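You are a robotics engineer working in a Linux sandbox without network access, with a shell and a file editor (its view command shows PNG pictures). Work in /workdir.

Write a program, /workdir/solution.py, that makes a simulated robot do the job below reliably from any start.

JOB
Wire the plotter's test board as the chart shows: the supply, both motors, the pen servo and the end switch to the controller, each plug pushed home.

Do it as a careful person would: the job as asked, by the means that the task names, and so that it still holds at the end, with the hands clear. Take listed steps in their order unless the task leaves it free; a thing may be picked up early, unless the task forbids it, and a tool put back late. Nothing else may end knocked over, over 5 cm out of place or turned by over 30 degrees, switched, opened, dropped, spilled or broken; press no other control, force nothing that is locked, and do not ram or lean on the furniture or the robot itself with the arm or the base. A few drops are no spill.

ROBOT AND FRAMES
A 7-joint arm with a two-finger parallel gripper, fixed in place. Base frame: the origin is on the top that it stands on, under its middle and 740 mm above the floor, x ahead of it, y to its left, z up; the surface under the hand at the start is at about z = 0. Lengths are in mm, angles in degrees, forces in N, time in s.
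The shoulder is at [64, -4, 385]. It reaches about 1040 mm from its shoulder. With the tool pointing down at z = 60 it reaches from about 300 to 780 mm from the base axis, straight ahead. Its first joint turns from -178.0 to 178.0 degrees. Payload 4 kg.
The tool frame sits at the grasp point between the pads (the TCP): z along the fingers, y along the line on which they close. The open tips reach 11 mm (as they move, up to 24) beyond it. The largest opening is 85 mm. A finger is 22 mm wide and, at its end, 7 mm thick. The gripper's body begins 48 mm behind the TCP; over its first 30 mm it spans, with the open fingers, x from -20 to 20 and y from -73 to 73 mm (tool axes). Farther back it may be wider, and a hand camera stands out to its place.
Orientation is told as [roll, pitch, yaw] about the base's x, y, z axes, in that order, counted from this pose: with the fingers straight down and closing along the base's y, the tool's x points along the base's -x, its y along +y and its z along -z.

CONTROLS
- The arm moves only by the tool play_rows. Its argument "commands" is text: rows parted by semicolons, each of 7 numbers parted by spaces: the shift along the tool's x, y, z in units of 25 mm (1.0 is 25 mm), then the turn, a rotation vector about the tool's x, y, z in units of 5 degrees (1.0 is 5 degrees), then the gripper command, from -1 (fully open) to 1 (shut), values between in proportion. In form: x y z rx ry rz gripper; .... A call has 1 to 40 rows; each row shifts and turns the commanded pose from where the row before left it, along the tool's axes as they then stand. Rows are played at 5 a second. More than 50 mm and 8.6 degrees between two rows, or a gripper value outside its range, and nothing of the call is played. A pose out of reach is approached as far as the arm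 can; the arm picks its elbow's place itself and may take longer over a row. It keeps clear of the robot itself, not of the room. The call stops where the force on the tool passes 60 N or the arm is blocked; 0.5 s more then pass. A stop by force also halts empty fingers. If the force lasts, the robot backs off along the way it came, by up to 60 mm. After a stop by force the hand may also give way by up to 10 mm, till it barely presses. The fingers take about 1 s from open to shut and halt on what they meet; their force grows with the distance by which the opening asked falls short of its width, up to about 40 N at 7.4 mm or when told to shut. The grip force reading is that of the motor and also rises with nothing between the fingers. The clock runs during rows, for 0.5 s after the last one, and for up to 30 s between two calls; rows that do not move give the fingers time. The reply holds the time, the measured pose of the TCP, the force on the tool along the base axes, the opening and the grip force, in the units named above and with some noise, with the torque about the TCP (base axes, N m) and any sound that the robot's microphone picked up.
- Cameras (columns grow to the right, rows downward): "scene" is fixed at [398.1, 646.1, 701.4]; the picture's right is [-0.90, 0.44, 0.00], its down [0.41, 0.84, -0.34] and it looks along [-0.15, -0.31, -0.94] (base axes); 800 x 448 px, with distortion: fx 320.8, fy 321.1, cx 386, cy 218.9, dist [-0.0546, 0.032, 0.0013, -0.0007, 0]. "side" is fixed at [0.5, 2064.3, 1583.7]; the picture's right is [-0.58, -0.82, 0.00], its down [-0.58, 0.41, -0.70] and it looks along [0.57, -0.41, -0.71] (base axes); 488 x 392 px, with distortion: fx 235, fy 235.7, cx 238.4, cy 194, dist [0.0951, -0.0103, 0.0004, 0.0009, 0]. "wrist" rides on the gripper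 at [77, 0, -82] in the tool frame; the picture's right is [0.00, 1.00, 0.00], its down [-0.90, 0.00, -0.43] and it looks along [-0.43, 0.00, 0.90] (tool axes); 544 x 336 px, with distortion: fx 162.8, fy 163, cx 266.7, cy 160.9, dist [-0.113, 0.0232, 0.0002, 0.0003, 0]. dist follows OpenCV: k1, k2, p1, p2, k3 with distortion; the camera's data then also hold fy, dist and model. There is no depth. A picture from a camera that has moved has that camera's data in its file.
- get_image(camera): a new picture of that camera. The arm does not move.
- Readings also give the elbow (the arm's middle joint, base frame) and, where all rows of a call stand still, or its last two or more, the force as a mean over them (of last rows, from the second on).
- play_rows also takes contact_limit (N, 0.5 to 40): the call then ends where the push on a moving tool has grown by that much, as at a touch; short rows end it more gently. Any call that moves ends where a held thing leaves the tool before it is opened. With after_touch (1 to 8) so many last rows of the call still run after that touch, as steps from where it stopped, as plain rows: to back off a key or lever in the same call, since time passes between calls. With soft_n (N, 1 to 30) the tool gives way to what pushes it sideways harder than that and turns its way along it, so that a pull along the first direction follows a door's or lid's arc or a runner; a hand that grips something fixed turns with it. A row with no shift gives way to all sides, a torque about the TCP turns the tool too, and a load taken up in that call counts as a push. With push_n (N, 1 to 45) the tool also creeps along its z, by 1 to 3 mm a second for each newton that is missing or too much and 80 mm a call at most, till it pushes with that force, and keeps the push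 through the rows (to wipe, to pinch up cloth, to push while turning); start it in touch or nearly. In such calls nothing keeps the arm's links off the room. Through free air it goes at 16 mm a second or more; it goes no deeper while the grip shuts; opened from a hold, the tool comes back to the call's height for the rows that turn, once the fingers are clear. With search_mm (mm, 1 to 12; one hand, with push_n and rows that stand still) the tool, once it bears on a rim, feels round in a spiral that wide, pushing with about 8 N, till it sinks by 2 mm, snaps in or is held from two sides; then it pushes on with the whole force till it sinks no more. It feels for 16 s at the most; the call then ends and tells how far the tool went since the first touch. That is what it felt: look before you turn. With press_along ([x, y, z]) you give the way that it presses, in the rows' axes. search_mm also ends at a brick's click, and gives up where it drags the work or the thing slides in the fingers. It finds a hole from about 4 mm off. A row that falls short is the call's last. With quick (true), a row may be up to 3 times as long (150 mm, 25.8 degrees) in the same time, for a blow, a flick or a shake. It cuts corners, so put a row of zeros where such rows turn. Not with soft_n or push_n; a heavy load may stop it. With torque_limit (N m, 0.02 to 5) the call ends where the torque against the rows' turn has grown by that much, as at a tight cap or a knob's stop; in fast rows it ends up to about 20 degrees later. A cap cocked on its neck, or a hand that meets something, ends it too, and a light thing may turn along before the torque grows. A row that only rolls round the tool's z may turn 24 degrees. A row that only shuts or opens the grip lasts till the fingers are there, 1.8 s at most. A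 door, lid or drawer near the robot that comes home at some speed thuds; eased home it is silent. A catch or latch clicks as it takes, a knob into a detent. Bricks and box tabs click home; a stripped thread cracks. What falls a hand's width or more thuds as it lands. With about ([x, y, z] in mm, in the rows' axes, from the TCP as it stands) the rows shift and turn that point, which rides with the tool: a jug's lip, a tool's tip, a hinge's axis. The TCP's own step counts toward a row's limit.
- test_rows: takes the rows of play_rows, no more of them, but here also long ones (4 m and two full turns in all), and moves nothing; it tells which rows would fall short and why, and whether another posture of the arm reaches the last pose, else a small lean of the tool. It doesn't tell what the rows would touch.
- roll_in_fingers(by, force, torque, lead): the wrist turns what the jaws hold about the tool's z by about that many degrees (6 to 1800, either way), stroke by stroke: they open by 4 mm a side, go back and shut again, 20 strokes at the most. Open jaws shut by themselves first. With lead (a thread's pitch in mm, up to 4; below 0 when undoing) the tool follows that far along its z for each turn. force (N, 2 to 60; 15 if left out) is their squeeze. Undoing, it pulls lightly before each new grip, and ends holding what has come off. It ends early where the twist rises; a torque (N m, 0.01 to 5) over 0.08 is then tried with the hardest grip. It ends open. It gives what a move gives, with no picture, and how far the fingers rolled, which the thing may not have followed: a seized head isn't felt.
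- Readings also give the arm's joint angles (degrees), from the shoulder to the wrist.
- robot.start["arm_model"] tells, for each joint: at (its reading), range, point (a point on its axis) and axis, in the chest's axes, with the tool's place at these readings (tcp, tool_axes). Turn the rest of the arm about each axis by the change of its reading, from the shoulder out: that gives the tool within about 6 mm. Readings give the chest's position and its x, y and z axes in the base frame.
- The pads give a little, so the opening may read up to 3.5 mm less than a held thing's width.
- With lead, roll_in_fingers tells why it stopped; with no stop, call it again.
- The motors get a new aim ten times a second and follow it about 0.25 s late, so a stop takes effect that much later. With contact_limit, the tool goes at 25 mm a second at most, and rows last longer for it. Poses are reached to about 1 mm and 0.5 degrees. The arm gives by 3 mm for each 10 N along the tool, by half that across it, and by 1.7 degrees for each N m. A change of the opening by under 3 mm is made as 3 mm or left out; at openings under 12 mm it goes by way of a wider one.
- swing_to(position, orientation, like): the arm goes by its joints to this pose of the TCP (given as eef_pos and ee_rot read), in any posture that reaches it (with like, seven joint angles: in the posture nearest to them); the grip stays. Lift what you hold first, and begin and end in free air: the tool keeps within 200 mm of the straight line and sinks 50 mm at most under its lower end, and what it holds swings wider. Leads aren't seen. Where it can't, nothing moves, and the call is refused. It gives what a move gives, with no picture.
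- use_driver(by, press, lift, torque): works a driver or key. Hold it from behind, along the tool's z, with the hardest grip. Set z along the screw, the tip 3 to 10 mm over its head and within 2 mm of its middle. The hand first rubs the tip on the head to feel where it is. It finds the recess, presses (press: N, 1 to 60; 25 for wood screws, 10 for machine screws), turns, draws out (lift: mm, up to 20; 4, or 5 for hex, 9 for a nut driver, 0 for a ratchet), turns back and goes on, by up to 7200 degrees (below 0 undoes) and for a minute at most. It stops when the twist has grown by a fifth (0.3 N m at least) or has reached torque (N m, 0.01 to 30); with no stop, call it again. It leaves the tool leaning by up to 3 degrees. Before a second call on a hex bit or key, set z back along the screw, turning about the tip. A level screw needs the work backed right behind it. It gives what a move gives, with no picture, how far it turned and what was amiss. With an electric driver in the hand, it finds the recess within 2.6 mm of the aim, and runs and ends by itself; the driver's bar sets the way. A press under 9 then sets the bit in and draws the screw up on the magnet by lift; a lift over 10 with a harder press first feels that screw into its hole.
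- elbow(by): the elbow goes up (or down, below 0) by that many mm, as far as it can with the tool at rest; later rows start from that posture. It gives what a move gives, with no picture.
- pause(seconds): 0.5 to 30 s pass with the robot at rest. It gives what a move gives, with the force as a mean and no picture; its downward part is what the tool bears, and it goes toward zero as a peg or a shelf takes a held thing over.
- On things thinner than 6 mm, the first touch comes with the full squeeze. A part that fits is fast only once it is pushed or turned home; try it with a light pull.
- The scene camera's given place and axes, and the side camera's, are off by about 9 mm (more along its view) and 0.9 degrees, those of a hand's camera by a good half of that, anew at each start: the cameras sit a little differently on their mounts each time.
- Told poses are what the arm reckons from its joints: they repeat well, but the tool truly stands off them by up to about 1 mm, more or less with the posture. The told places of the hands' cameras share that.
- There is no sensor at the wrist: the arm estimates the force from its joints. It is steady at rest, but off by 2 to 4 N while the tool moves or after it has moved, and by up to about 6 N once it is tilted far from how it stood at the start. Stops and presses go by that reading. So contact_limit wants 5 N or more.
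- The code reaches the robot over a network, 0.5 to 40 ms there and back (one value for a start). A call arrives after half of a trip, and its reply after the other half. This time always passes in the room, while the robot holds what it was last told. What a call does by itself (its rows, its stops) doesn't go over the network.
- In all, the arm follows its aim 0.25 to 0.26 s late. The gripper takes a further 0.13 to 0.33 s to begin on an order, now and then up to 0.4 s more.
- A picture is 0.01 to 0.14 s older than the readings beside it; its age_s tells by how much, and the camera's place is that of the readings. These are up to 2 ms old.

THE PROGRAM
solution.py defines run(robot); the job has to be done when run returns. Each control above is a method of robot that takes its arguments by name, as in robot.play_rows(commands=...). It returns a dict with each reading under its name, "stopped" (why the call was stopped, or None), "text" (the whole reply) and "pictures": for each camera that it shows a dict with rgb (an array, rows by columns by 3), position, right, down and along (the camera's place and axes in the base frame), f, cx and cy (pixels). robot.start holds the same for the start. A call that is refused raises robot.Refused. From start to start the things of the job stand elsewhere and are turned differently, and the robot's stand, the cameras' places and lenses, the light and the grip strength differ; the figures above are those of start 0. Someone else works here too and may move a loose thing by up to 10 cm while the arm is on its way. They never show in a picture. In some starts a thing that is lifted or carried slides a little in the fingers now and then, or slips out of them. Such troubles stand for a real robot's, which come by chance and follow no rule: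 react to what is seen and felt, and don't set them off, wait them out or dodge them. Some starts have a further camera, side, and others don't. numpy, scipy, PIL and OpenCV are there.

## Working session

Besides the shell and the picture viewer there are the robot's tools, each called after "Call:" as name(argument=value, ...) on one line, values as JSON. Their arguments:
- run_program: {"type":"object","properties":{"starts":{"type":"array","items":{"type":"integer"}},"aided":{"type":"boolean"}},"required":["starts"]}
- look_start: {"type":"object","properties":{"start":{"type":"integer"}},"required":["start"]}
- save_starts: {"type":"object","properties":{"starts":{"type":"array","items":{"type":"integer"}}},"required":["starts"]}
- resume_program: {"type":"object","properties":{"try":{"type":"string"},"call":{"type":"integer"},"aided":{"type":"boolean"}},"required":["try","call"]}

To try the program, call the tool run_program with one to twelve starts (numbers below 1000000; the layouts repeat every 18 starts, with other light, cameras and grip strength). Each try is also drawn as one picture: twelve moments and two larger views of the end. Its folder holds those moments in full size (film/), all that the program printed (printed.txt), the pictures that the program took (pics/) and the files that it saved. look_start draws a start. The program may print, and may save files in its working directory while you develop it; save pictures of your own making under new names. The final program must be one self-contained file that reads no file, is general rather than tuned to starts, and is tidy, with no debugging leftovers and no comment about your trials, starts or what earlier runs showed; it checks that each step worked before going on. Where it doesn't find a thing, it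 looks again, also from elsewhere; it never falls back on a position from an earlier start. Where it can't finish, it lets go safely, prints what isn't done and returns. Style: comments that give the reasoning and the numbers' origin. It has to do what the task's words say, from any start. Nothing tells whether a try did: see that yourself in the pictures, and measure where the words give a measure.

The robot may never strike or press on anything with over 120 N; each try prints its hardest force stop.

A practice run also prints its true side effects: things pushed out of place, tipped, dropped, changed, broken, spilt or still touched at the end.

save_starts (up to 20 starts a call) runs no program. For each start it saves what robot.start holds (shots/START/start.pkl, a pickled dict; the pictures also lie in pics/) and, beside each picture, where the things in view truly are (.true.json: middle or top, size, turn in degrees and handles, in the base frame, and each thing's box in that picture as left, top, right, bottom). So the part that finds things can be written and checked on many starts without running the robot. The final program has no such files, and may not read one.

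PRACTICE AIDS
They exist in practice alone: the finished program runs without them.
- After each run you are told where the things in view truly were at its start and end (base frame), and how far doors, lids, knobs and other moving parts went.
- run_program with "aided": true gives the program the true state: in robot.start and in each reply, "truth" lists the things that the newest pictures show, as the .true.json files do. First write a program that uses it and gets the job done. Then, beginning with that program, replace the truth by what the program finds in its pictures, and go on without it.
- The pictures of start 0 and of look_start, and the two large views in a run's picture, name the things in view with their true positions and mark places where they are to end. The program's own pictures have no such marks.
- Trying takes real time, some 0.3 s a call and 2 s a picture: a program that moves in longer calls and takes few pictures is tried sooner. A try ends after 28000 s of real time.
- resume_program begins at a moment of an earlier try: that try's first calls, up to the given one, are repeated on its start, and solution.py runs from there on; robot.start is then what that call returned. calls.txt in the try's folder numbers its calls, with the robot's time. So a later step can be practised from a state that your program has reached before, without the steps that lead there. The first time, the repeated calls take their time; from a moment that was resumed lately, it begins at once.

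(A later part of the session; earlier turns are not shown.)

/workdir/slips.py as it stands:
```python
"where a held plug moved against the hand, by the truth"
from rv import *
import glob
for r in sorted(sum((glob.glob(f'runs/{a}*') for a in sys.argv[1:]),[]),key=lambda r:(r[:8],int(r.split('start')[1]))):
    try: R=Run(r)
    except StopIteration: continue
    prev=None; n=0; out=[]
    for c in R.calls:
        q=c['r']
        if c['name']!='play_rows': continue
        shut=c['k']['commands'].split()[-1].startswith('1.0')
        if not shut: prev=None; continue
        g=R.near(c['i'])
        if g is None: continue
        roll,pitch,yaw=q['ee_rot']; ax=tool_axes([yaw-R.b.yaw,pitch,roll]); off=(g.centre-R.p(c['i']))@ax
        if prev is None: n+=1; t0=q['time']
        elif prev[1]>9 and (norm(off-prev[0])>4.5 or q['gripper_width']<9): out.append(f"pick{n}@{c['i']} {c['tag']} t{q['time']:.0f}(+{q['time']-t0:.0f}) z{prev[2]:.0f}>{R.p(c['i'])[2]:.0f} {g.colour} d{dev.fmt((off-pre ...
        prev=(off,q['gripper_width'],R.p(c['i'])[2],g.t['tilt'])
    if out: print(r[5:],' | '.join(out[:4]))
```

Call:
run_program(starts=[19,20,21,22,43,119,36,77,28,85,51,35], aided=true)

```text
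start 19: the program ran to its end; ended at 782 s after 448 calls; force stops 0; side effects: none; picture: runs/018_start19/film.png
truly, at the start (base frame, mm): black lead middle [400.0, 105.0, 3.0]; black plug middle [382.0, -2.0, 7.0], turned 154.0 degrees; black plug middle [328.0, 24.0, 7.0], turned 154.0 degrees; red lead middle [776.0, -313.0, 3.0]; red plug middle [689.0, -377.0, 7.0], turned 110.0 degrees; red plug middle [669.0, -320.0, 7.0], turned 110.0 degrees; blue lead middle [351.0, 179.0, 3.0]; blue plug middle [274.0, 104.0, 7.0], turned 118.0 degrees; blue plug middle [246.0, 157.0, 7.0], turned 118.0 degrees; orange lead middle [552.0, -67.0, 3.0]; orange plug middle [555.0, -174.0, 7.0], turned 165.0 degrees; orange plug middle [497.0, -159.0, 7.0], turned 165.0 degrees; green lead middle [488.0, -9.0, 3.0]; green plug middle [455.0, -111.0, 7.0], turned 146.0 degrees; green plug middle [405.0, -78.0, 7.0], turned 146.0 degrees
truly, at the end (base frame, mm): black lead middle [606.0, -207.0, 22.0]; black plug middle [609.0, -338.0, 42.0], turned 135.0 degrees; black plug middle [475.0, -204.0, 42.0], turned 135.0 degrees; red lead middle [561.0, -150.0, 22.0]; red plug middle [535.0, -264.0, 42.0], turned 135.0 degrees; red plug middle [447.0, -175.0, 42.0], turned 135.0 degrees; blue lead middle [431.0, -26.0, 21.0]; blue plug middle [418.0, -147.0, 42.0], turned 135.0 degrees; blue plug middle [309.0, -38.0, 42.0], turned 135.0 degrees; orange lead middle [389.0, 11.0, 22.0]; orange plug middle [390.0, -119.0, 42.0], turned 135.0 degrees; orange plug middle [259.0, 12.0, 42.0], turned 135.0 degrees; green lead middle [346.0, 45.0, 20.0]; green plug middle [362.0, -90.0, 42.0], turned 135.0 degrees; green plug middle [210.0, 62.0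, 41.0], turned 135.0 degrees; wiring chart middle [282.0, -373.0, 133.0], turned 139.0 degrees
All ten plugs are home.
real 1038

start 20: the program ran to its end; ended at 722 s after 409 calls; force stops 0; side effects: none; picture: runs/018_start20/film.png
truly, at the start (base frame, mm): black lead middle [572.0, 39.0, 3.0]; black plug middle [533.0, -62.0, 7.0], turned 143.0 degrees; black plug middle [485.0, -26.0, 7.0], turned 143.0 degrees; red lead middle [895.0, -205.0, 3.0]; red plug middle [829.0, -291.0, 7.0], turned 126.0 degrees; red plug middle [794.0, -242.0, 7.0], turned 126.0 degrees; blue lead middle [577.0, 140.0, 2.0]; blue plug middle [483.0, 87.0, 7.0], turned 103.0 degrees; blue plug middle [470.0, 145.0, 7.0], turned 103.0 degrees; orange lead middle [789.0, -175.0, 3.0]; orange plug middle [692.0, -223.0, 7.0], turned 100.0 degrees; orange plug middle [682.0, -164.0, 7.0], turned 100.0 degrees; green lead middle [625.0, -33.0, 3.0]; green plug middle [616.0, -141.0, 7.0], turned 159.0 degrees; green plug middle [560.0, -120.0, 7.0], turned 159.0 degrees
truly, at the end (base frame, mm): black lead middle [712.0, -243.0, 22.0]; black plug middle [715.0, -374.0, 42.0], turned 135.0 degrees; black plug middle [581.0, -239.0, 42.0], turned 135.0 degrees; red lead middle [667.0, -186.0, 21.0]; red plug middle [641.0, -299.0, 42.0], turned 135.0 degrees; red plug middle [553.0, -211.0, 42.0], turned 135.0 degrees; blue lead middle [536.0, -59.0, 22.0]; blue plug middle [524.0, -182.0, 42.0], turned 135.0 degrees; blue plug middle [415.0, -73.0, 42.0], turned 135.0 degrees; orange lead middle [496.0, -26.0, 20.0]; orange plug middle [496.0, -154.0, 42.0], turned 135.0 degrees; orange plug middle [366.0, -23.0, 42.0], turned 135.0 degrees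; green lead middle [452.0, 9.0, 19.0]; green plug middle [468.0, -126.0, 42.0], turned 135.0 degrees; green plug middle [316.0, 26.0, 41.0], turned 135.0 degrees; wiring chart middle [316.0, -315.0, 133.0], turned 130.0 degrees
All ten plugs are home.
real 998

start 21: the program ran to its end; ended at 741 s after 420 calls; force stops 0; side effects: none; picture: runs/018_start21/film.png
truly, at the start (base frame, mm): black lead middle [500.0, -15.0, 3.0]; black plug middle [434.0, -103.0, 7.0], turned 133.0 degrees; black plug middle [402.0, -56.0, 7.0], turned 127.0 degrees; red lead middle [771.0, -286.0, 3.0]; red plug middle [737.0, -389.0, 7.0], turned 145.0 degrees; red plug middle [687.0, -355.0, 7.0], turned 145.0 degrees; blue lead middle [435.0, 108.0, 3.0]; blue plug middle [364.0, 26.0, 7.0], turned 122.0 degrees; blue plug middle [332.0, 77.0, 7.0], turned 123.0 degrees; orange lead middle [757.0, -148.0, 3.0]; orange plug middle [669.0, -210.0, 7.0], turned 109.0 degrees; orange plug middle [650.0, -153.0, 7.0], turned 109.0 degrees; green lead middle [584.0, -44.0, 3.0]; green plug middle [556.0, -151.0, 7.0], turned 155.0 degrees; green plug middle [513.0, -117.0, 7.0], turned 153.0 degrees
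truly, at the end (base frame, mm): black lead middle [677.0, -279.0, 21.0]; black plug middle [680.0, -409.0, 41.0], turned 135.0 degrees; black plug middle [546.0, -275.0, 42.0], turned 135.0 degrees; red lead middle [631.0, -221.0, 22.0]; red plug middle [606.0, -334.0, 42.0], turned 135.0 degrees; red plug middle [517.0, -246.0, 42.0], turned 135.0 degrees; blue lead middle [500.0, -96.0, 20.0]; blue plug middle [489.0, -218.0, 42.0], turned 135.0 degrees; blue plug middle [380.0, -108.0, 42.0], turned 135.0 degrees; orange lead middle [460.0, -60.0, 22.0]; orange plug middle [461.0, -190.0, 42.0], turned 135.0 degrees; orange plug middle [330.0, -59.0, 42.0], turned 135.0 degrees; green lead middle [416.0, -26.0, 20.0]; green plug middle [433.0, -161.0, 42.0], turned 135.0 degrees; green plug middle [281.0, -9.0, 42.0], turned 135.0 degrees; wiring chart middle [265.0, -371.0, 133.0], turned 126.0 degrees
All ten plugs are home.
real 1003

start 22: the program ran to its end; ended at 794 s after 448 calls; force stops 0; side effects: none; picture: runs/018_start22/film.png
truly, at the start (base frame, mm): black lead middle [501.0, 34.0, 3.0]; black plug middle [420.0, -42.0, 7.0], turned 120.0 degrees; black plug middle [401.0, 8.0, 7.0], turned 123.0 degrees; red lead middle [767.0, -270.0, 3.0]; red plug middle [684.0, -340.0, 7.0], turned 114.0 degrees; red plug middle [660.0, -285.0, 7.0], turned 114.0 degrees; blue lead middle [402.0, 64.0, 3.0]; blue plug middle [308.0, 10.0, 7.0], turned 104.0 degrees; blue plug middle [294.0, 68.0, 7.0], turned 103.0 degrees; orange lead middle [658.0, -84.0, 3.0]; orange plug middle [651.0, -191.0, 7.0], turned 160.0 degrees; orange plug middle [594.0, -171.0, 7.0], turned 160.0 degrees; green lead middle [585.0, -26.0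, 3.0]; green plug middle [548.0, -127.0, 7.0], turned 144.0 degrees; green plug middle [500.0, -92.0, 7.0], turned 144.0 degrees
truly, at the end (base frame, mm): black lead middle [641.0, -243.0, 23.0]; black plug middle [645.0, -373.0, 42.0], turned 135.0 degrees; black plug middle [510.0, -239.0, 43.0], turned 135.0 degrees; red lead middle [596.0, -185.0, 22.0]; red plug middle [571.0, -299.0, 42.0], turned 135.0 degrees; red plug middle [482.0, -210.0, 42.0], turned 135.0 degrees; blue lead middle [465.0, -60.0, 20.0]; blue plug middle [454.0, -182.0, 43.0], turned 135.0 degrees; blue plug middle [345.0, -73.0, 42.0], turned 135.0 degrees; orange lead middle [424.0, -25.0, 21.0]; orange plug middle [426.0, -154.0, 42.0], turned 135.0 degrees; orange plug middle [295.0, -23.0, 42.0], turned 135.0 degrees; green lead middle [381.0, 9.0, 20.0]; green plug middle [397.0, -126.0, 42.0], turned 135.0 degrees; green plug middle [245.0, 26.0, 42.0], turned 135.0 degrees; wiring chart middle [240.0, -367.0, 133.0], turned 140.0 degrees
All ten plugs are home.
real 1090

start 43: the program ran to its end; ended at 926 s after 521 calls; force stops 1, the hardest at 62 N; side effects: none; picture: runs/018_start43/film.png
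truly, at the start (base frame, mm): black lead middle [383.0, 421.0, 3.0]; black plug middle [406.0, 315.0, 7.0], turned 176.0 degrees; black plug middle [346.0, 319.0, 7.0], turned 176.0 degrees; red lead middle [847.0, 381.0, 3.0]; red plug middle [835.0, 273.0, 7.0], turned 158.0 degrees; red plug middle [780.0, 296.0, 7.0], turned 158.0 degrees; blue lead middle [255.0, 381.0, 3.0]; blue plug middle [251.0, 273.0, 7.0], turned 162.0 degrees; blue plug middle [194.0, 292.0, 7.0], turned 162.0 degrees; orange lead middle [667.0, 332.0, 3.0]; orange plug middle [662.0, 224.0, 7.0], turned 161.0 degrees; orange plug middle [605.0, 243.0, 7.0], turned 161.0 degrees; green lead middle [460.0, 356.0, 3.0]; green plug middle [503.0, 257.0, 7.0], turned -173.0 degrees; green plug middle [443.0, 250.0, 7.0], turned -173.0 degrees; wiring chart middle [376.0, -59.0, 133.0], turned 180.0 degrees
truly, at the end (base frame, mm): black lead middle [675.0, 282.0, 23.0]; black plug middle [770.0, 192.0, 42.0], turned -180.0 degrees; black plug middle [580.0, 192.0, 42.0], turned -180.0 degrees; red lead middle [603.0, 290.0, 22.0]; red plug middle [665.0, 192.0, 42.0], turned -180.0 degrees; red plug middle [540.0, 192.0, 42.0], turned 180.0 degrees; blue lead middle [421.0, 286.0, 20.0]; blue plug middle [500.0, 192.0, 42.0], turned -180.0 degrees; blue plug middle [345.0, 192.0, 42.0], turned 180.0 degrees; orange lead middle [368.0, 283.0, 22.0]; orange plug middle [460.0, 192.0, 42.0], turned -179.0 degrees; orange plug middle [275.0, 192.0, 42.0], turned 180.0 degrees; green lead middle [313.0, 276.0, 20.0]; green plug middle [420.0, 192.0, 42.0], turned -180.0 degrees; green plug middle [205.0, 192.0, 42.0], turned 180.0 degrees; wiring chart middle [376.0, -59.0, 133.0],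 turned 180.0 degrees
All ten plugs are home.
real 1224

start 119: the program ran to its end; ended at 749 s after 424 calls; force stops 0; side effects: none; picture: runs/018_start119/film.png
truly, at the start (base frame, mm): black lead middle [312.0, 472.0, 3.0]; black plug middle [343.0, 368.0, 7.0], turned 180.0 degrees; black plug middle [283.0, 368.0, 7.0], turned 180.0 degrees; red lead middle [668.0, 524.0, 3.0]; red plug middle [708.0, 423.0, 7.0], turned -175.0 degrees; red plug middle [648.0, 418.0, 7.0], turned -175.0 degrees; blue lead middle [198.0, 462.0, 3.0]; blue plug middle [194.0, 354.0, 7.0], turned 161.0 degrees; blue plug middle [137.0, 374.0, 7.0], turned 161.0 degrees; orange lead middle [575.0, 526.0, 3.0]; orange plug middle [583.0, 419.0, 7.0], turned 168.0 degrees; orange plug middle [524.0, 431.0, 7.0], turned 168.0 degrees; green lead middle [436.0, 468.0, 3.0]; green plug middle [481.0, 370.0, 7.0], turned -172.0 degrees; green plug middle [422.0, 361.0, 7.0], turned -172.0 degrees; wiring chart middle [390.0, 18.0, 133.0], turned 179.0 degrees
truly, at the end (base frame, mm): black lead middle [625.0, 382.0, 21.0]; black plug middle [720.0, 292.0, 41.0], turned -180.0 degrees; black plug middle [530.0, 292.0, 42.0], turned -180.0 degrees; red lead middle [552.0, 390.0, 22.0]; red plug middle [615.0, 292.0, 42.0], turned -180.0 degrees; red plug middle [490.0, 292.0, 42.0], turned 180.0 degrees; blue lead middle [372.0, 387.0, 20.0]; blue plug middle [450.0, 292.0, 43.0], turned -180.0 degrees; blue plug middle [295.0, 292.0, 41.0], turned 180.0 degrees; orange lead middle [318.0, 383.0, 22.0]; orange plug middle [410.0, 292.0, 42.0], turned -180.0 degrees; orange plug middle [225.0, 292.0, 42.0], turned 180.0 degrees; green lead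 middle [263.0, 376.0, 20.0]; green plug middle [370.0, 292.0, 42.0], turned -179.0 degrees; green plug middle [155.0, 292.0, 42.0], turned 180.0 degrees; wiring chart middle [390.0, 18.0, 133.0], turned 179.0 degrees
All ten plugs are home.
real 1038

start 36: the program ran to its end; ended at 877 s after 462 calls; force stops 0; side effects: none; picture: runs/018_start36/film.png
truly, at the start (base frame, mm): black lead middle [464.0, 360.0, 3.0]; black plug middle [449.0, 253.0, 7.0], turned 157.0 degrees; black plug middle [394.0, 278.0, 7.0], turned 156.0 degrees; red lead middle [759.0, 460.0, 2.0]; red plug middle [768.0, 353.0, 7.0], turned 168.0 degrees; red plug middle [709.0, 365.0, 7.0], turned 168.0 degrees; blue lead middle [313.0, 353.0, 3.0]; blue plug middle [280.0, 250.0, 7.0], turned 146.0 degrees; blue plug middle [230.0, 284.0, 7.0], turned 146.0 degrees; orange lead middle [740.0, 331.0, 3.0]; orange plug middle [714.0, 226.0, 7.0], turned 150.0 degrees; orange plug middle [662.0, 256.0, 7.0], turned 150.0 degrees; green lead middle [526.0, 379.0, 4.0]; green plug middle [549.0, 274.0, 7.0], turned 177.0 degrees; green plug middle [491.0, 278.0, 7.0], turned 177.0 degrees
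truly, at the end (base frame, mm): black lead middle [676.0, 281.0, 21.0]; black plug middle [770.0, 192.0, 42.0], turned -180.0 degrees; black plug middle [580.0, 192.0, 42.0], turned -180.0 degrees; red lead middle [603.0, 288.0, 18.0]; red plug middle [665.0, 192.0, 42.0], turned -180.0 degrees; red plug middle [540.0, 192.0, 42.0], turned 180.0 degrees; blue lead middle [421.0, 286.0, 20.0]; blue plug middle [500.0, 192.0, 42.0], turned -180.0 degrees; blue plug middle [345.0, 192.0, 42.0], turned 180.0 degrees; orange lead middle [367.0, 282.0, 20.0]; orange plug middle [460.0, 192.0, 42.0], turned -180.0 degrees; orange plug middle [275.0, 192.0, 42.0], turned 180.0 degrees; green lead middle [313.0, 276.0, 21.0]; green plug middle [420.0, 192.0, 42.0], turned -180.0 degrees; green plug middle [205.0, 192.0, 42.0], turned 180.0 degrees; wiring chart middle [505.0, -66.0, 133.0], turned -170.0 degrees
All ten plugs are home.
real 1209

start 77: the program ran to its end; ended at 830 s after 457 calls; force stops 0; side effects: none; picture: runs/018_start77/film.png
truly, at the start (base frame, mm): black lead middle [534.0, 5.0, 3.0]; black plug middle [470.0, -84.0, 7.0], turned 131.0 degrees; black plug middle [434.0, -36.0, 7.0], turned 128.0 degrees; red lead middle [797.0, -231.0, 4.0]; red plug middle [785.0, -338.0, 7.0], turned 160.0 degrees; red plug middle [730.0, -317.0, 7.0], turned 156.0 degrees; blue lead middle [488.0, 132.0, 3.0]; blue plug middle [417.0, 51.0, 7.0], turned 123.0 degrees; blue plug middle [385.0, 101.0, 7.0], turned 123.0 degrees; orange lead middle [711.0, -236.0, 3.0]; orange plug middle [628.0, -303.0, 7.0], turned 112.0 degrees; orange plug middle [603.0, -249.0, 7.0], turned 112.0 degrees; green lead middle [537.0,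 -29.0, 4.0]; green plug middle [549.0, -135.0, 7.0], turned 167.0 degrees; green plug middle [489.0, -126.0, 7.0], turned 169.0 degrees
truly, at the end (base frame, mm): black lead middle [677.0, -279.0, 23.0]; black plug middle [680.0, -409.0, 42.0], turned 135.0 degrees; black plug middle [546.0, -275.0, 42.0], turned 135.0 degrees; red lead middle [631.0, -221.0, 22.0]; red plug middle [606.0, -334.0, 42.0], turned 135.0 degrees; red plug middle [517.0, -246.0, 42.0], turned 135.0 degrees; blue lead middle [501.0, -96.0, 21.0]; blue plug middle [489.0, -218.0, 42.0], turned 135.0 degrees; blue plug middle [380.0, -108.0, 42.0], turned 135.0 degrees; orange lead middle [460.0, -60.0, 21.0]; orange plug middle [461.0, -189.0, 42.0], turned 135.0 degrees; orange plug middle [330.0, -59.0, 42.0], turned 135.0 degrees; green lead middle [415.0, -27.0, 20.0]; green plug middle [433.0, -161.0, 43.0], turned 135.0 degrees; green plug middle [281.0, -9.0, 42.0], turned 135.0 degrees; wiring chart middle [225.0, -343.0, 133.0], turned 145.0 degrees
All ten plugs are home.
real 1131

start 28: the program ran to its end; ended at 812 s after 447 calls; force stops 0; side effects: none; picture: runs/018_start28/film.png
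truly, at the start (base frame, mm): black lead middle [535.0, -364.0, 3.0]; black plug middle [431.0, -395.0, 7.0], turned 90.0 degrees; black plug middle [431.0, -335.0, 7.0], turned 90.0 degrees; red lead middle [446.0, -581.0, 3.0]; red plug middle [379.0, -665.0, 7.0], turned 125.0 degrees; red plug middle [344.0, -616.0, 7.0], turned 125.0 degrees; blue lead middle [518.0, -144.0, 3.0]; blue plug middle [422.0, -195.0, 7.0], turned 101.0 degrees; blue plug middle [410.0, -136.0, 7.0], turned 101.0 degrees; orange lead middle [489.0, -476.0, 3.0]; orange plug middle [405.0, -543.0, 7.0], turned 112.0 degrees; orange plug middle [382.0, -488.0, 7.0], turned 112.0 degrees; green lead middle [459.0, -366.0, 9.0]; green plug middle [362.0, -411.0, 7.0], turned 96.0 degrees; green plug middle [355.0, -351.0, 7.0], turned 96.0 degrees; wiring chart middle [37.0, -451.0, 133.0], turned 79.0 degrees
truly, at the end (base frame, mm): black lead middle [381.0, -575.0, 23.0]; black plug middle [291.0, -670.0, 42.0], turned 90.0 degrees; black plug middle [292.0, -480.0, 43.0], turned 90.0 degrees; red lead middle [390.0, -502.0, 22.0]; red plug middle [292.0, -565.0, 42.0], turned 90.0 degrees; red plug middle [292.0, -440.0, 42.0], turned 90.0 degrees; blue lead middle [386.0, -322.0, 20.0]; blue plug middle [292.0, -400.0, 42.0], turned 90.0 degrees; blue plug middle [292.0, -245.0, 42.0], turned 90.0 degrees; orange lead middle [383.0, -268.0, 19.0]; orange plug middle [292.0, -360.0, 42.0], turned 90.0 degrees; orange plug middle [292.0, -175.0, 41.0], turned 89.0 degrees; green lead middle [376.0, -211.0, 21.0]; green plug middle [292.0, -320.0, 42.0], turned 90.0 degrees; green plug middle [292.0, -105.0, 42.0], turned 90.0 degrees; wiring chart middle [37.0, -451.0,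 133.0], turned 79.0 degrees
All ten plugs are home.
real 1110

start 85: the program ran to its end; ended at 851 s after 487 calls; force stops 0; side effects: none; picture: runs/018_start85/film.png
truly, at the start (base frame, mm): black lead middle [457.0, 107.0, 4.0]; black plug middle [434.0, 9.0, 7.0], turned 147.0 degrees; black plug middle [382.0, 23.0, 7.0], turned 151.0 degrees; red lead middle [763.0, -134.0, 3.0]; red plug middle [714.0, -230.0, 7.0], turned 137.0 degrees; red plug middle [670.0, -189.0, 7.0], turned 137.0 degrees; blue lead middle [423.0, 104.0, 4.0]; blue plug middle [327.0, 60.0, 7.0], turned 99.0 degrees; blue plug middle [315.0, 118.0, 7.0], turned 100.0 degrees; orange lead middle [641.0, -34.0, 5.0]; orange plug middle [625.0, -140.0, 7.0], turned 156.0 degrees; orange plug middle [570.0, -116.0, 7.0], turned 153.0 degrees; green lead middle [604.0, -1.0, 3.0]; green plug middle [524.0, -74.0, 7.0], turned 117.0 degrees; green plug middle [499.0, -19.0, 7.0], turned 115.0 degrees; wiring chart middle [347.0, -375.0, 133.0], turned 130.0 degrees
truly, at the end (base frame, mm): black lead middle [641.0, -172.0, 22.0]; black plug middle [645.0, -303.0, 42.0], turned 135.0 degrees; black plug middle [510.0, -168.0, 42.0], turned 135.0 degrees; red lead middle [596.0, -115.0, 22.0]; red plug middle [571.0, -228.0, 42.0], turned 135.0 degrees; red plug middle [482.0, -140.0, 42.0], turned 135.0 degrees; blue lead middle [465.0, 11.0, 22.0]; blue plug middle [454.0, -112.0, 42.0], turned 135.0 degrees; blue plug middle [344.0, -2.0, 42.0], turned 135.0 degrees; orange lead middle [425.0, 46.0, 22.0]; orange plug middle [426.0, -83.0, 42.0], turned 135.0 degrees; orange plug middle [295.0, 48.0, 42.0], turned 135.0 degrees; green lead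 middle [381.0, 80.0, 18.0]; green plug middle [398.0, -55.0, 41.0], turned 135.0 degrees; green plug middle [246.0, 97.0, 41.0], turned 135.0 degrees; wiring chart middle [347.0, -375.0, 133.0], turned 130.0 degrees
All ten plugs are home.
real 1163

start 51: the program ran to its end; ended at 821 s after 468 calls; force stops 0; side effects: none; picture: runs/018_start51/film.png
truly, at the start (base frame, mm): black lead middle [437.0, -310.0, 3.0]; black plug middle [347.0, -336.0, 7.0], turned 110.0 degrees; black plug middle [327.0, -280.0, 7.0], turned 110.0 degrees; red lead middle [557.0, -706.0, 2.0]; red plug middle [474.0, -776.0, 7.0], turned 114.0 degrees; red plug middle [450.0, -721.0, 7.0], turned 114.0 degrees; blue lead middle [581.0, -233.0, -1.0]; blue plug middle [487.0, -285.0, 7.0], turned 102.0 degrees; blue plug middle [474.0, -226.0, 7.0], turned 102.0 degrees; orange lead middle [461.0, -668.0, 3.0]; orange plug middle [354.0, -695.0, 7.0], turned 83.0 degrees; orange plug middle [362.0, -636.0, 7.0], turned 83.0 degrees; green lead middle [470.0, -462.0, 3.0]; green plug middle [391.0, -535.0, 7.0], turned 116.0 degrees; green plug middle [364.0, -482.0, 7.0], turned 116.0 degrees; wiring chart middle [9.0, -476.0, 133.0], turned 93.0 degrees
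truly, at the end (base frame, mm): black lead middle [379.0, -686.0, 22.0]; black plug middle [291.0, -770.0, 42.0], turned 90.0 degrees; black plug middle [291.0, -580.0, 42.0], turned 90.0 degrees; red lead middle [390.0, -602.0, 21.0]; red plug middle [292.0, -665.0, 41.0], turned 90.0 degrees; red plug middle [292.0, -540.0, 42.0], turned 90.0 degrees; blue lead middle [387.0, -421.0, 22.0]; blue plug middle [292.0, -500.0, 42.0], turned 90.0 degrees; blue plug middle [292.0, -345.0, 42.0], turned 90.0 degrees; orange lead middle [382.0, -363.0, 21.0]; orange plug middle [292.0, -460.0, 42.0], turned 90.0 degrees; orange plug middle [292.0, -275.0, 42.0], turned 90.0 degrees; green lead middle [375.0, -313.0, 20.0]; green plug middle [292.0, -420.0, 42.0], turned 90.0 degrees; green plug middle [292.0, -205.0, 41.0], turned 90.0 degrees; wiring chart middle [9.0, -476.0, 133.0], turned 93.0 degrees
All ten plugs are home.
real 1106

start 35: the program ran to its end; ended at 890 s after 487 calls; force stops 0; side effects: none; picture: runs/018_start35/film.png
truly, at the start (base frame, mm): black lead middle [571.0, 0.0, 3.0]; black plug middle [504.0, -86.0, 7.0], turned 126.0 degrees; black plug middle [469.0, -37.0, 7.0], turned 126.0 degrees; red lead middle [790.0, -195.0, 3.0]; red plug middle [799.0, -303.0, 7.0], turned 169.0 degrees; red plug middle [740.0, -291.0, 7.0], turned 169.0 degrees; blue lead middle [504.0, 114.0, 3.0]; blue plug middle [453.0, 19.0, 7.0], turned 135.0 degrees; blue plug middle [410.0, 61.0, 7.0], turned 135.0 degrees; orange lead middle [659.0, -19.0, 3.0]; orange plug middle [660.0, -127.0, 7.0], turned 164.0 degrees; orange plug middle [602.0, -110.0, 7.0], turned 164.0 degrees; green lead middle [613.0, -92.0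, 3.0]; green plug middle [559.0, -172.0, 7.0], turned 139.0 degrees; green plug middle [514.0, -132.0, 7.0], turned 139.0 degrees; wiring chart middle [275.0, -364.0, 133.0], turned 132.0 degrees
truly, at the end (base frame, mm): black lead middle [677.0, -278.0, 23.0]; black plug middle [680.0, -409.0, 42.0], turned 135.0 degrees; black plug middle [546.0, -274.0, 42.0], turned 135.0 degrees; red lead middle [631.0, -221.0, 22.0]; red plug middle [606.0, -334.0, 42.0], turned 135.0 degrees; red plug middle [518.0, -246.0, 42.0], turned 135.0 degrees; blue lead middle [501.0, -96.0, 20.0]; blue plug middle [490.0, -218.0, 43.0], turned 135.0 degrees; blue plug middle [380.0, -108.0, 42.0], turned 135.0 degrees; orange lead middle [460.0, -60.0, 21.0]; orange plug middle [461.0, -189.0, 42.0], turned 136.0 degrees; orange plug middle [330.0, -59.0, 42.0], turned 135.0 degrees; green lead middle [416.0, -35.0, 21.0]; green plug middle [433.0, -161.0, 42.0], turned 135.0 degrees; green plug middle [281.0, -9.0, 42.0], turned 135.0 degrees; wiring chart middle [275.0, -364.0, 133.0], turned 132.0 degrees
All ten plugs are home.
real 1216
```

```bash
cd /workdir && mkdir -p old/src_018 && cp src/*.py old/src_018/ && cp main.py old/main_018.py && python3 summ.py 018; python3 slips.py 018; wc -l src/*.py main.py
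```

```text
018_start19 L1 779s BP(0,-7,0)v KPv GH(0,-20,0).+ G.+ O(0,-16,0).+ O.+ B(0,-4,0).+ B.r+@251 R.+ R.+ KH.r.r+@342 K.r+@406 seat10 x-1.4..1.6 s0.77 
018_start20 L2 719s KPv GH(0,-4,0).+ G.+ OH.+ O.+ BH.+ B.+ R(-20,16,0).r.+@251 R(0,-16,0)~.+ KH(0,4,0).+ K.r+@367 seat10 x-0.8..0.6 s0.83 
018_start21 L3 738s BPv KPv GH(0,-12,0).+ G.+ O.+ O.+ BH.+ B.r+@249 R.+ R(0,-8,0).+ KH.+ K.r+@379 seat10 x-1.0..1.0 s0.76 
018_start22 L4 790s BPv KPv GH(0,-16,0).+ G.+ OH(0,-8,0).+ O.+ BH.+ B.r+@271 R.+ R.+ KH.+ K.r+@404 seat10 x-1.0..0.8 s0.62 
018_start28 L10 809s BPv GH(0,-4,0).+ G.+ KPv OH.+ O.+ BH.+ B.+ R.+ R(0,-4,0).+ KH.+ K.r+@405 seat10 x-0.8..0.8 s0.79 
018_start35 L17 888s BPv KPv OP~[empty]@84 OP~[empty]@101 OP~v GH(0,-12,0).+ G.+ O.+ O.r+@244 BH.+ B.r+@313 R(20,-8,0).+ R(0,-12,0).+ KH.+ K.r+@445 seat10 x-0.2..0.8 s0.81 
018_start36 L0 874s BPv KPv G(0,-8,0)~.+ G.+ RP(0,28,0)~v OH(0,-8,0).+ O.+ BH.+ B.r+@279 RH.+ R.r+@350 KH(0,4,0).+ K.r+@422 seat10 x-0.4..0.8 s0.84 
018_start43 L7 923s {one the force on the tool pass}{one the arm was blocked (hand }[BLOCKED]@422 BPv KPv GH(0,-8,0)~.+ G.+ O.+ O.+ BH.+ B.r+@341 R(-20,16,0).+ R.+ KH(0,4,0).r+@437 K.r+@481 seat10 x-0.4..0.8 s0.85 
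018_start51 L15 818s KPv GH.r+@53 G.+ OH.+ O.+ BH.+ B.+ R(0,0,20)[empty]@263 R(0,0,20)v R.+ R(0,-28,0)v R.r+@357 KH.+ K.r+@429 seat10 x-1.0..0.4 s0.77 
018_start77 L5 826s BPv GPv KPv GH(0,-12,0).+ G.r+@154 OH.+ O.+ B.+ B.r+@285 R(-20,16,0).+ R(0,-12,0)~.+ KH.+ K.r+@415 seat10 x-1.6..2.6 s0.78 
018_start85 L13 848s BPv KPv GH(0,-12,0)~.r+@84 G.+ O(0,-8,0).r....[FAIL]v@152 O(0,-8,0).+ O.+ BH.r+@283 B.+ R.r+@347 R.+ KH.+ K.r+@447 seat10 x-0.8..1.8 s0.79 
018_start119 L11 746s BPv KPv GH.+ G.+ O.+ O.+ BH.r+@209 B.r+@248 R.+ R(0,-12,0).+ KH(0,4,0).r+@342 K.r+@383 seat10 x-0.2..1.0 s0.77 
   293 src/a_core.py
   161 src/b_board.py
   272 src/c_plugs.py
   318 src/d_hands.py
   362 src/e_plan.py
  1406 main.py
  2812 total
```

```bash
cd /workdir && ls runs/018_start43; cat runs/018_start43/printed.txt | head -100; grep -n -i "stop" runs/018_start43/trace.txt | head -40
```

```text
calls.txt
film
film.png
log.pkl
pics
printed.txt
solution.py
trace.txt
All ten plugs are home.
real 1224
1:[45 88s]    ! swing_to None the force on the tool passed its limit at 62 N (the readings are from after the stop); the commanded pose is now the measured one
43:[214 419s] choose wire green (<green -112.0,-126.3 yaw62 s0.76 m0.96>,controller STOP) {'gre': [340], 'ora': [340, 340], 'blu': [340, 340], 'red': [340, 340], 'bla': [340, 340]}
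50:[236 454s] insert controller STOP True
```

```bash
cd /workdir && head -12 runs/018_start43/trace.txt | cut -c1-250; echo ...; grep -n "!" runs/018_start43/trace.txt | cut -c1-300; sed -n 38,52p runs/018_start43/calls.txt | cut -c1-260
```

```text
[45 88s]    ! swing_to None the force on the tool passed its limit at 62 N (the readings are from after the stop); the commanded pose is now the measured one
[91 171s]    ! swing_to None the arm was blocked (hand on something outside); the commanded pose is now the measured one
[107 193s] locate_board (499.6,183.5,0.1) -90.0 (1.9,1.2,-20.5,-0.1,1.6,-1.1)
[114 205s] search ()
[114 205s] __init__ <green -77.9,1.6 yaw6 s0.78 m0.98> <green -70.7,-56.9 yaw9 s0.74 m0.94> <orange -44.9,163.1 yaw-20 s0.83 m0.97> <orange -64.7,106.5 yaw-18 s0.81 m0.96> <blue -112.8,-305.2 yaw-20 s0.82 m1.00> <blue -94.1,-247.8 yaw-18 s0.81 m0.98>
[114 205s] choose move_aside blue (<blue -94.1,-247.8 yaw-18 s0.81 m0.98>) {'gre': [340, 340], 'ora': [340, 340], 'blu': [340, 340], 'red': [340, 340], 'bla': [340, 340]}
[116 214s] hover_over (0,0,0) <blue -94.1,-247.5 yaw-18 s0.92 m1.04>
[120 221s] touch_down 1.5
[124 226s] pick (28.0,0.0) (blue,(0,0,0),(-2.3,0.0,18.4)) w 16.1
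[126 240s] hang (-154.8,-289.7,420.8) (-18.1,0.0,-0.2)
[126 240s] spot_for <blue -100.0,-329.0 yaw0 s0.00 m0.00>
[132 256s] lay_out 1 (-100.0,-391.0,6.5) (-100.0,-329.0,6.5) 180
...
1:[45 88s]    ! swing_to None the force on the tool passed its limit at 62 N (the readings are from after the stop); the commanded pose is now the measured one
2:[91 171s]    ! swing_to None the arm was blocked (hand on something outside); the commanded pose is now the measured one
37:[204 405s]    ! play_rows snap None
48:[235 452s]    ! play_rows snap None
59:[263 500s]    ! play_rows snap None
70:[293 546s]    ! play_rows snap None
83:[331 621s]    ! play_rows snap None
95:[364 672s]    ! play_rows snap None
106:[395 723s]    ! play_rows snap None
117:[427 773s]    ! play_rows snap None
131:[471 856s]    ! play_rows snap None
143:[505 906s]    ! play_rows snap None
38 66.4 s get_image
39 70.7 s play_rows
40 78.8 s swing_to
41 79.8 s pause
42 81.5 s play_rows
43 81.5 s get_image
44 82.8 s play_rows
45 88.0 s swing_to
46 89.0 s pause
47 89.0 s get_image
48 92.9 s swing_to
49 94.0 s pause
50 95.7 s play_rows
51 95.7 s get_image
52 97.9 s play_rows
```

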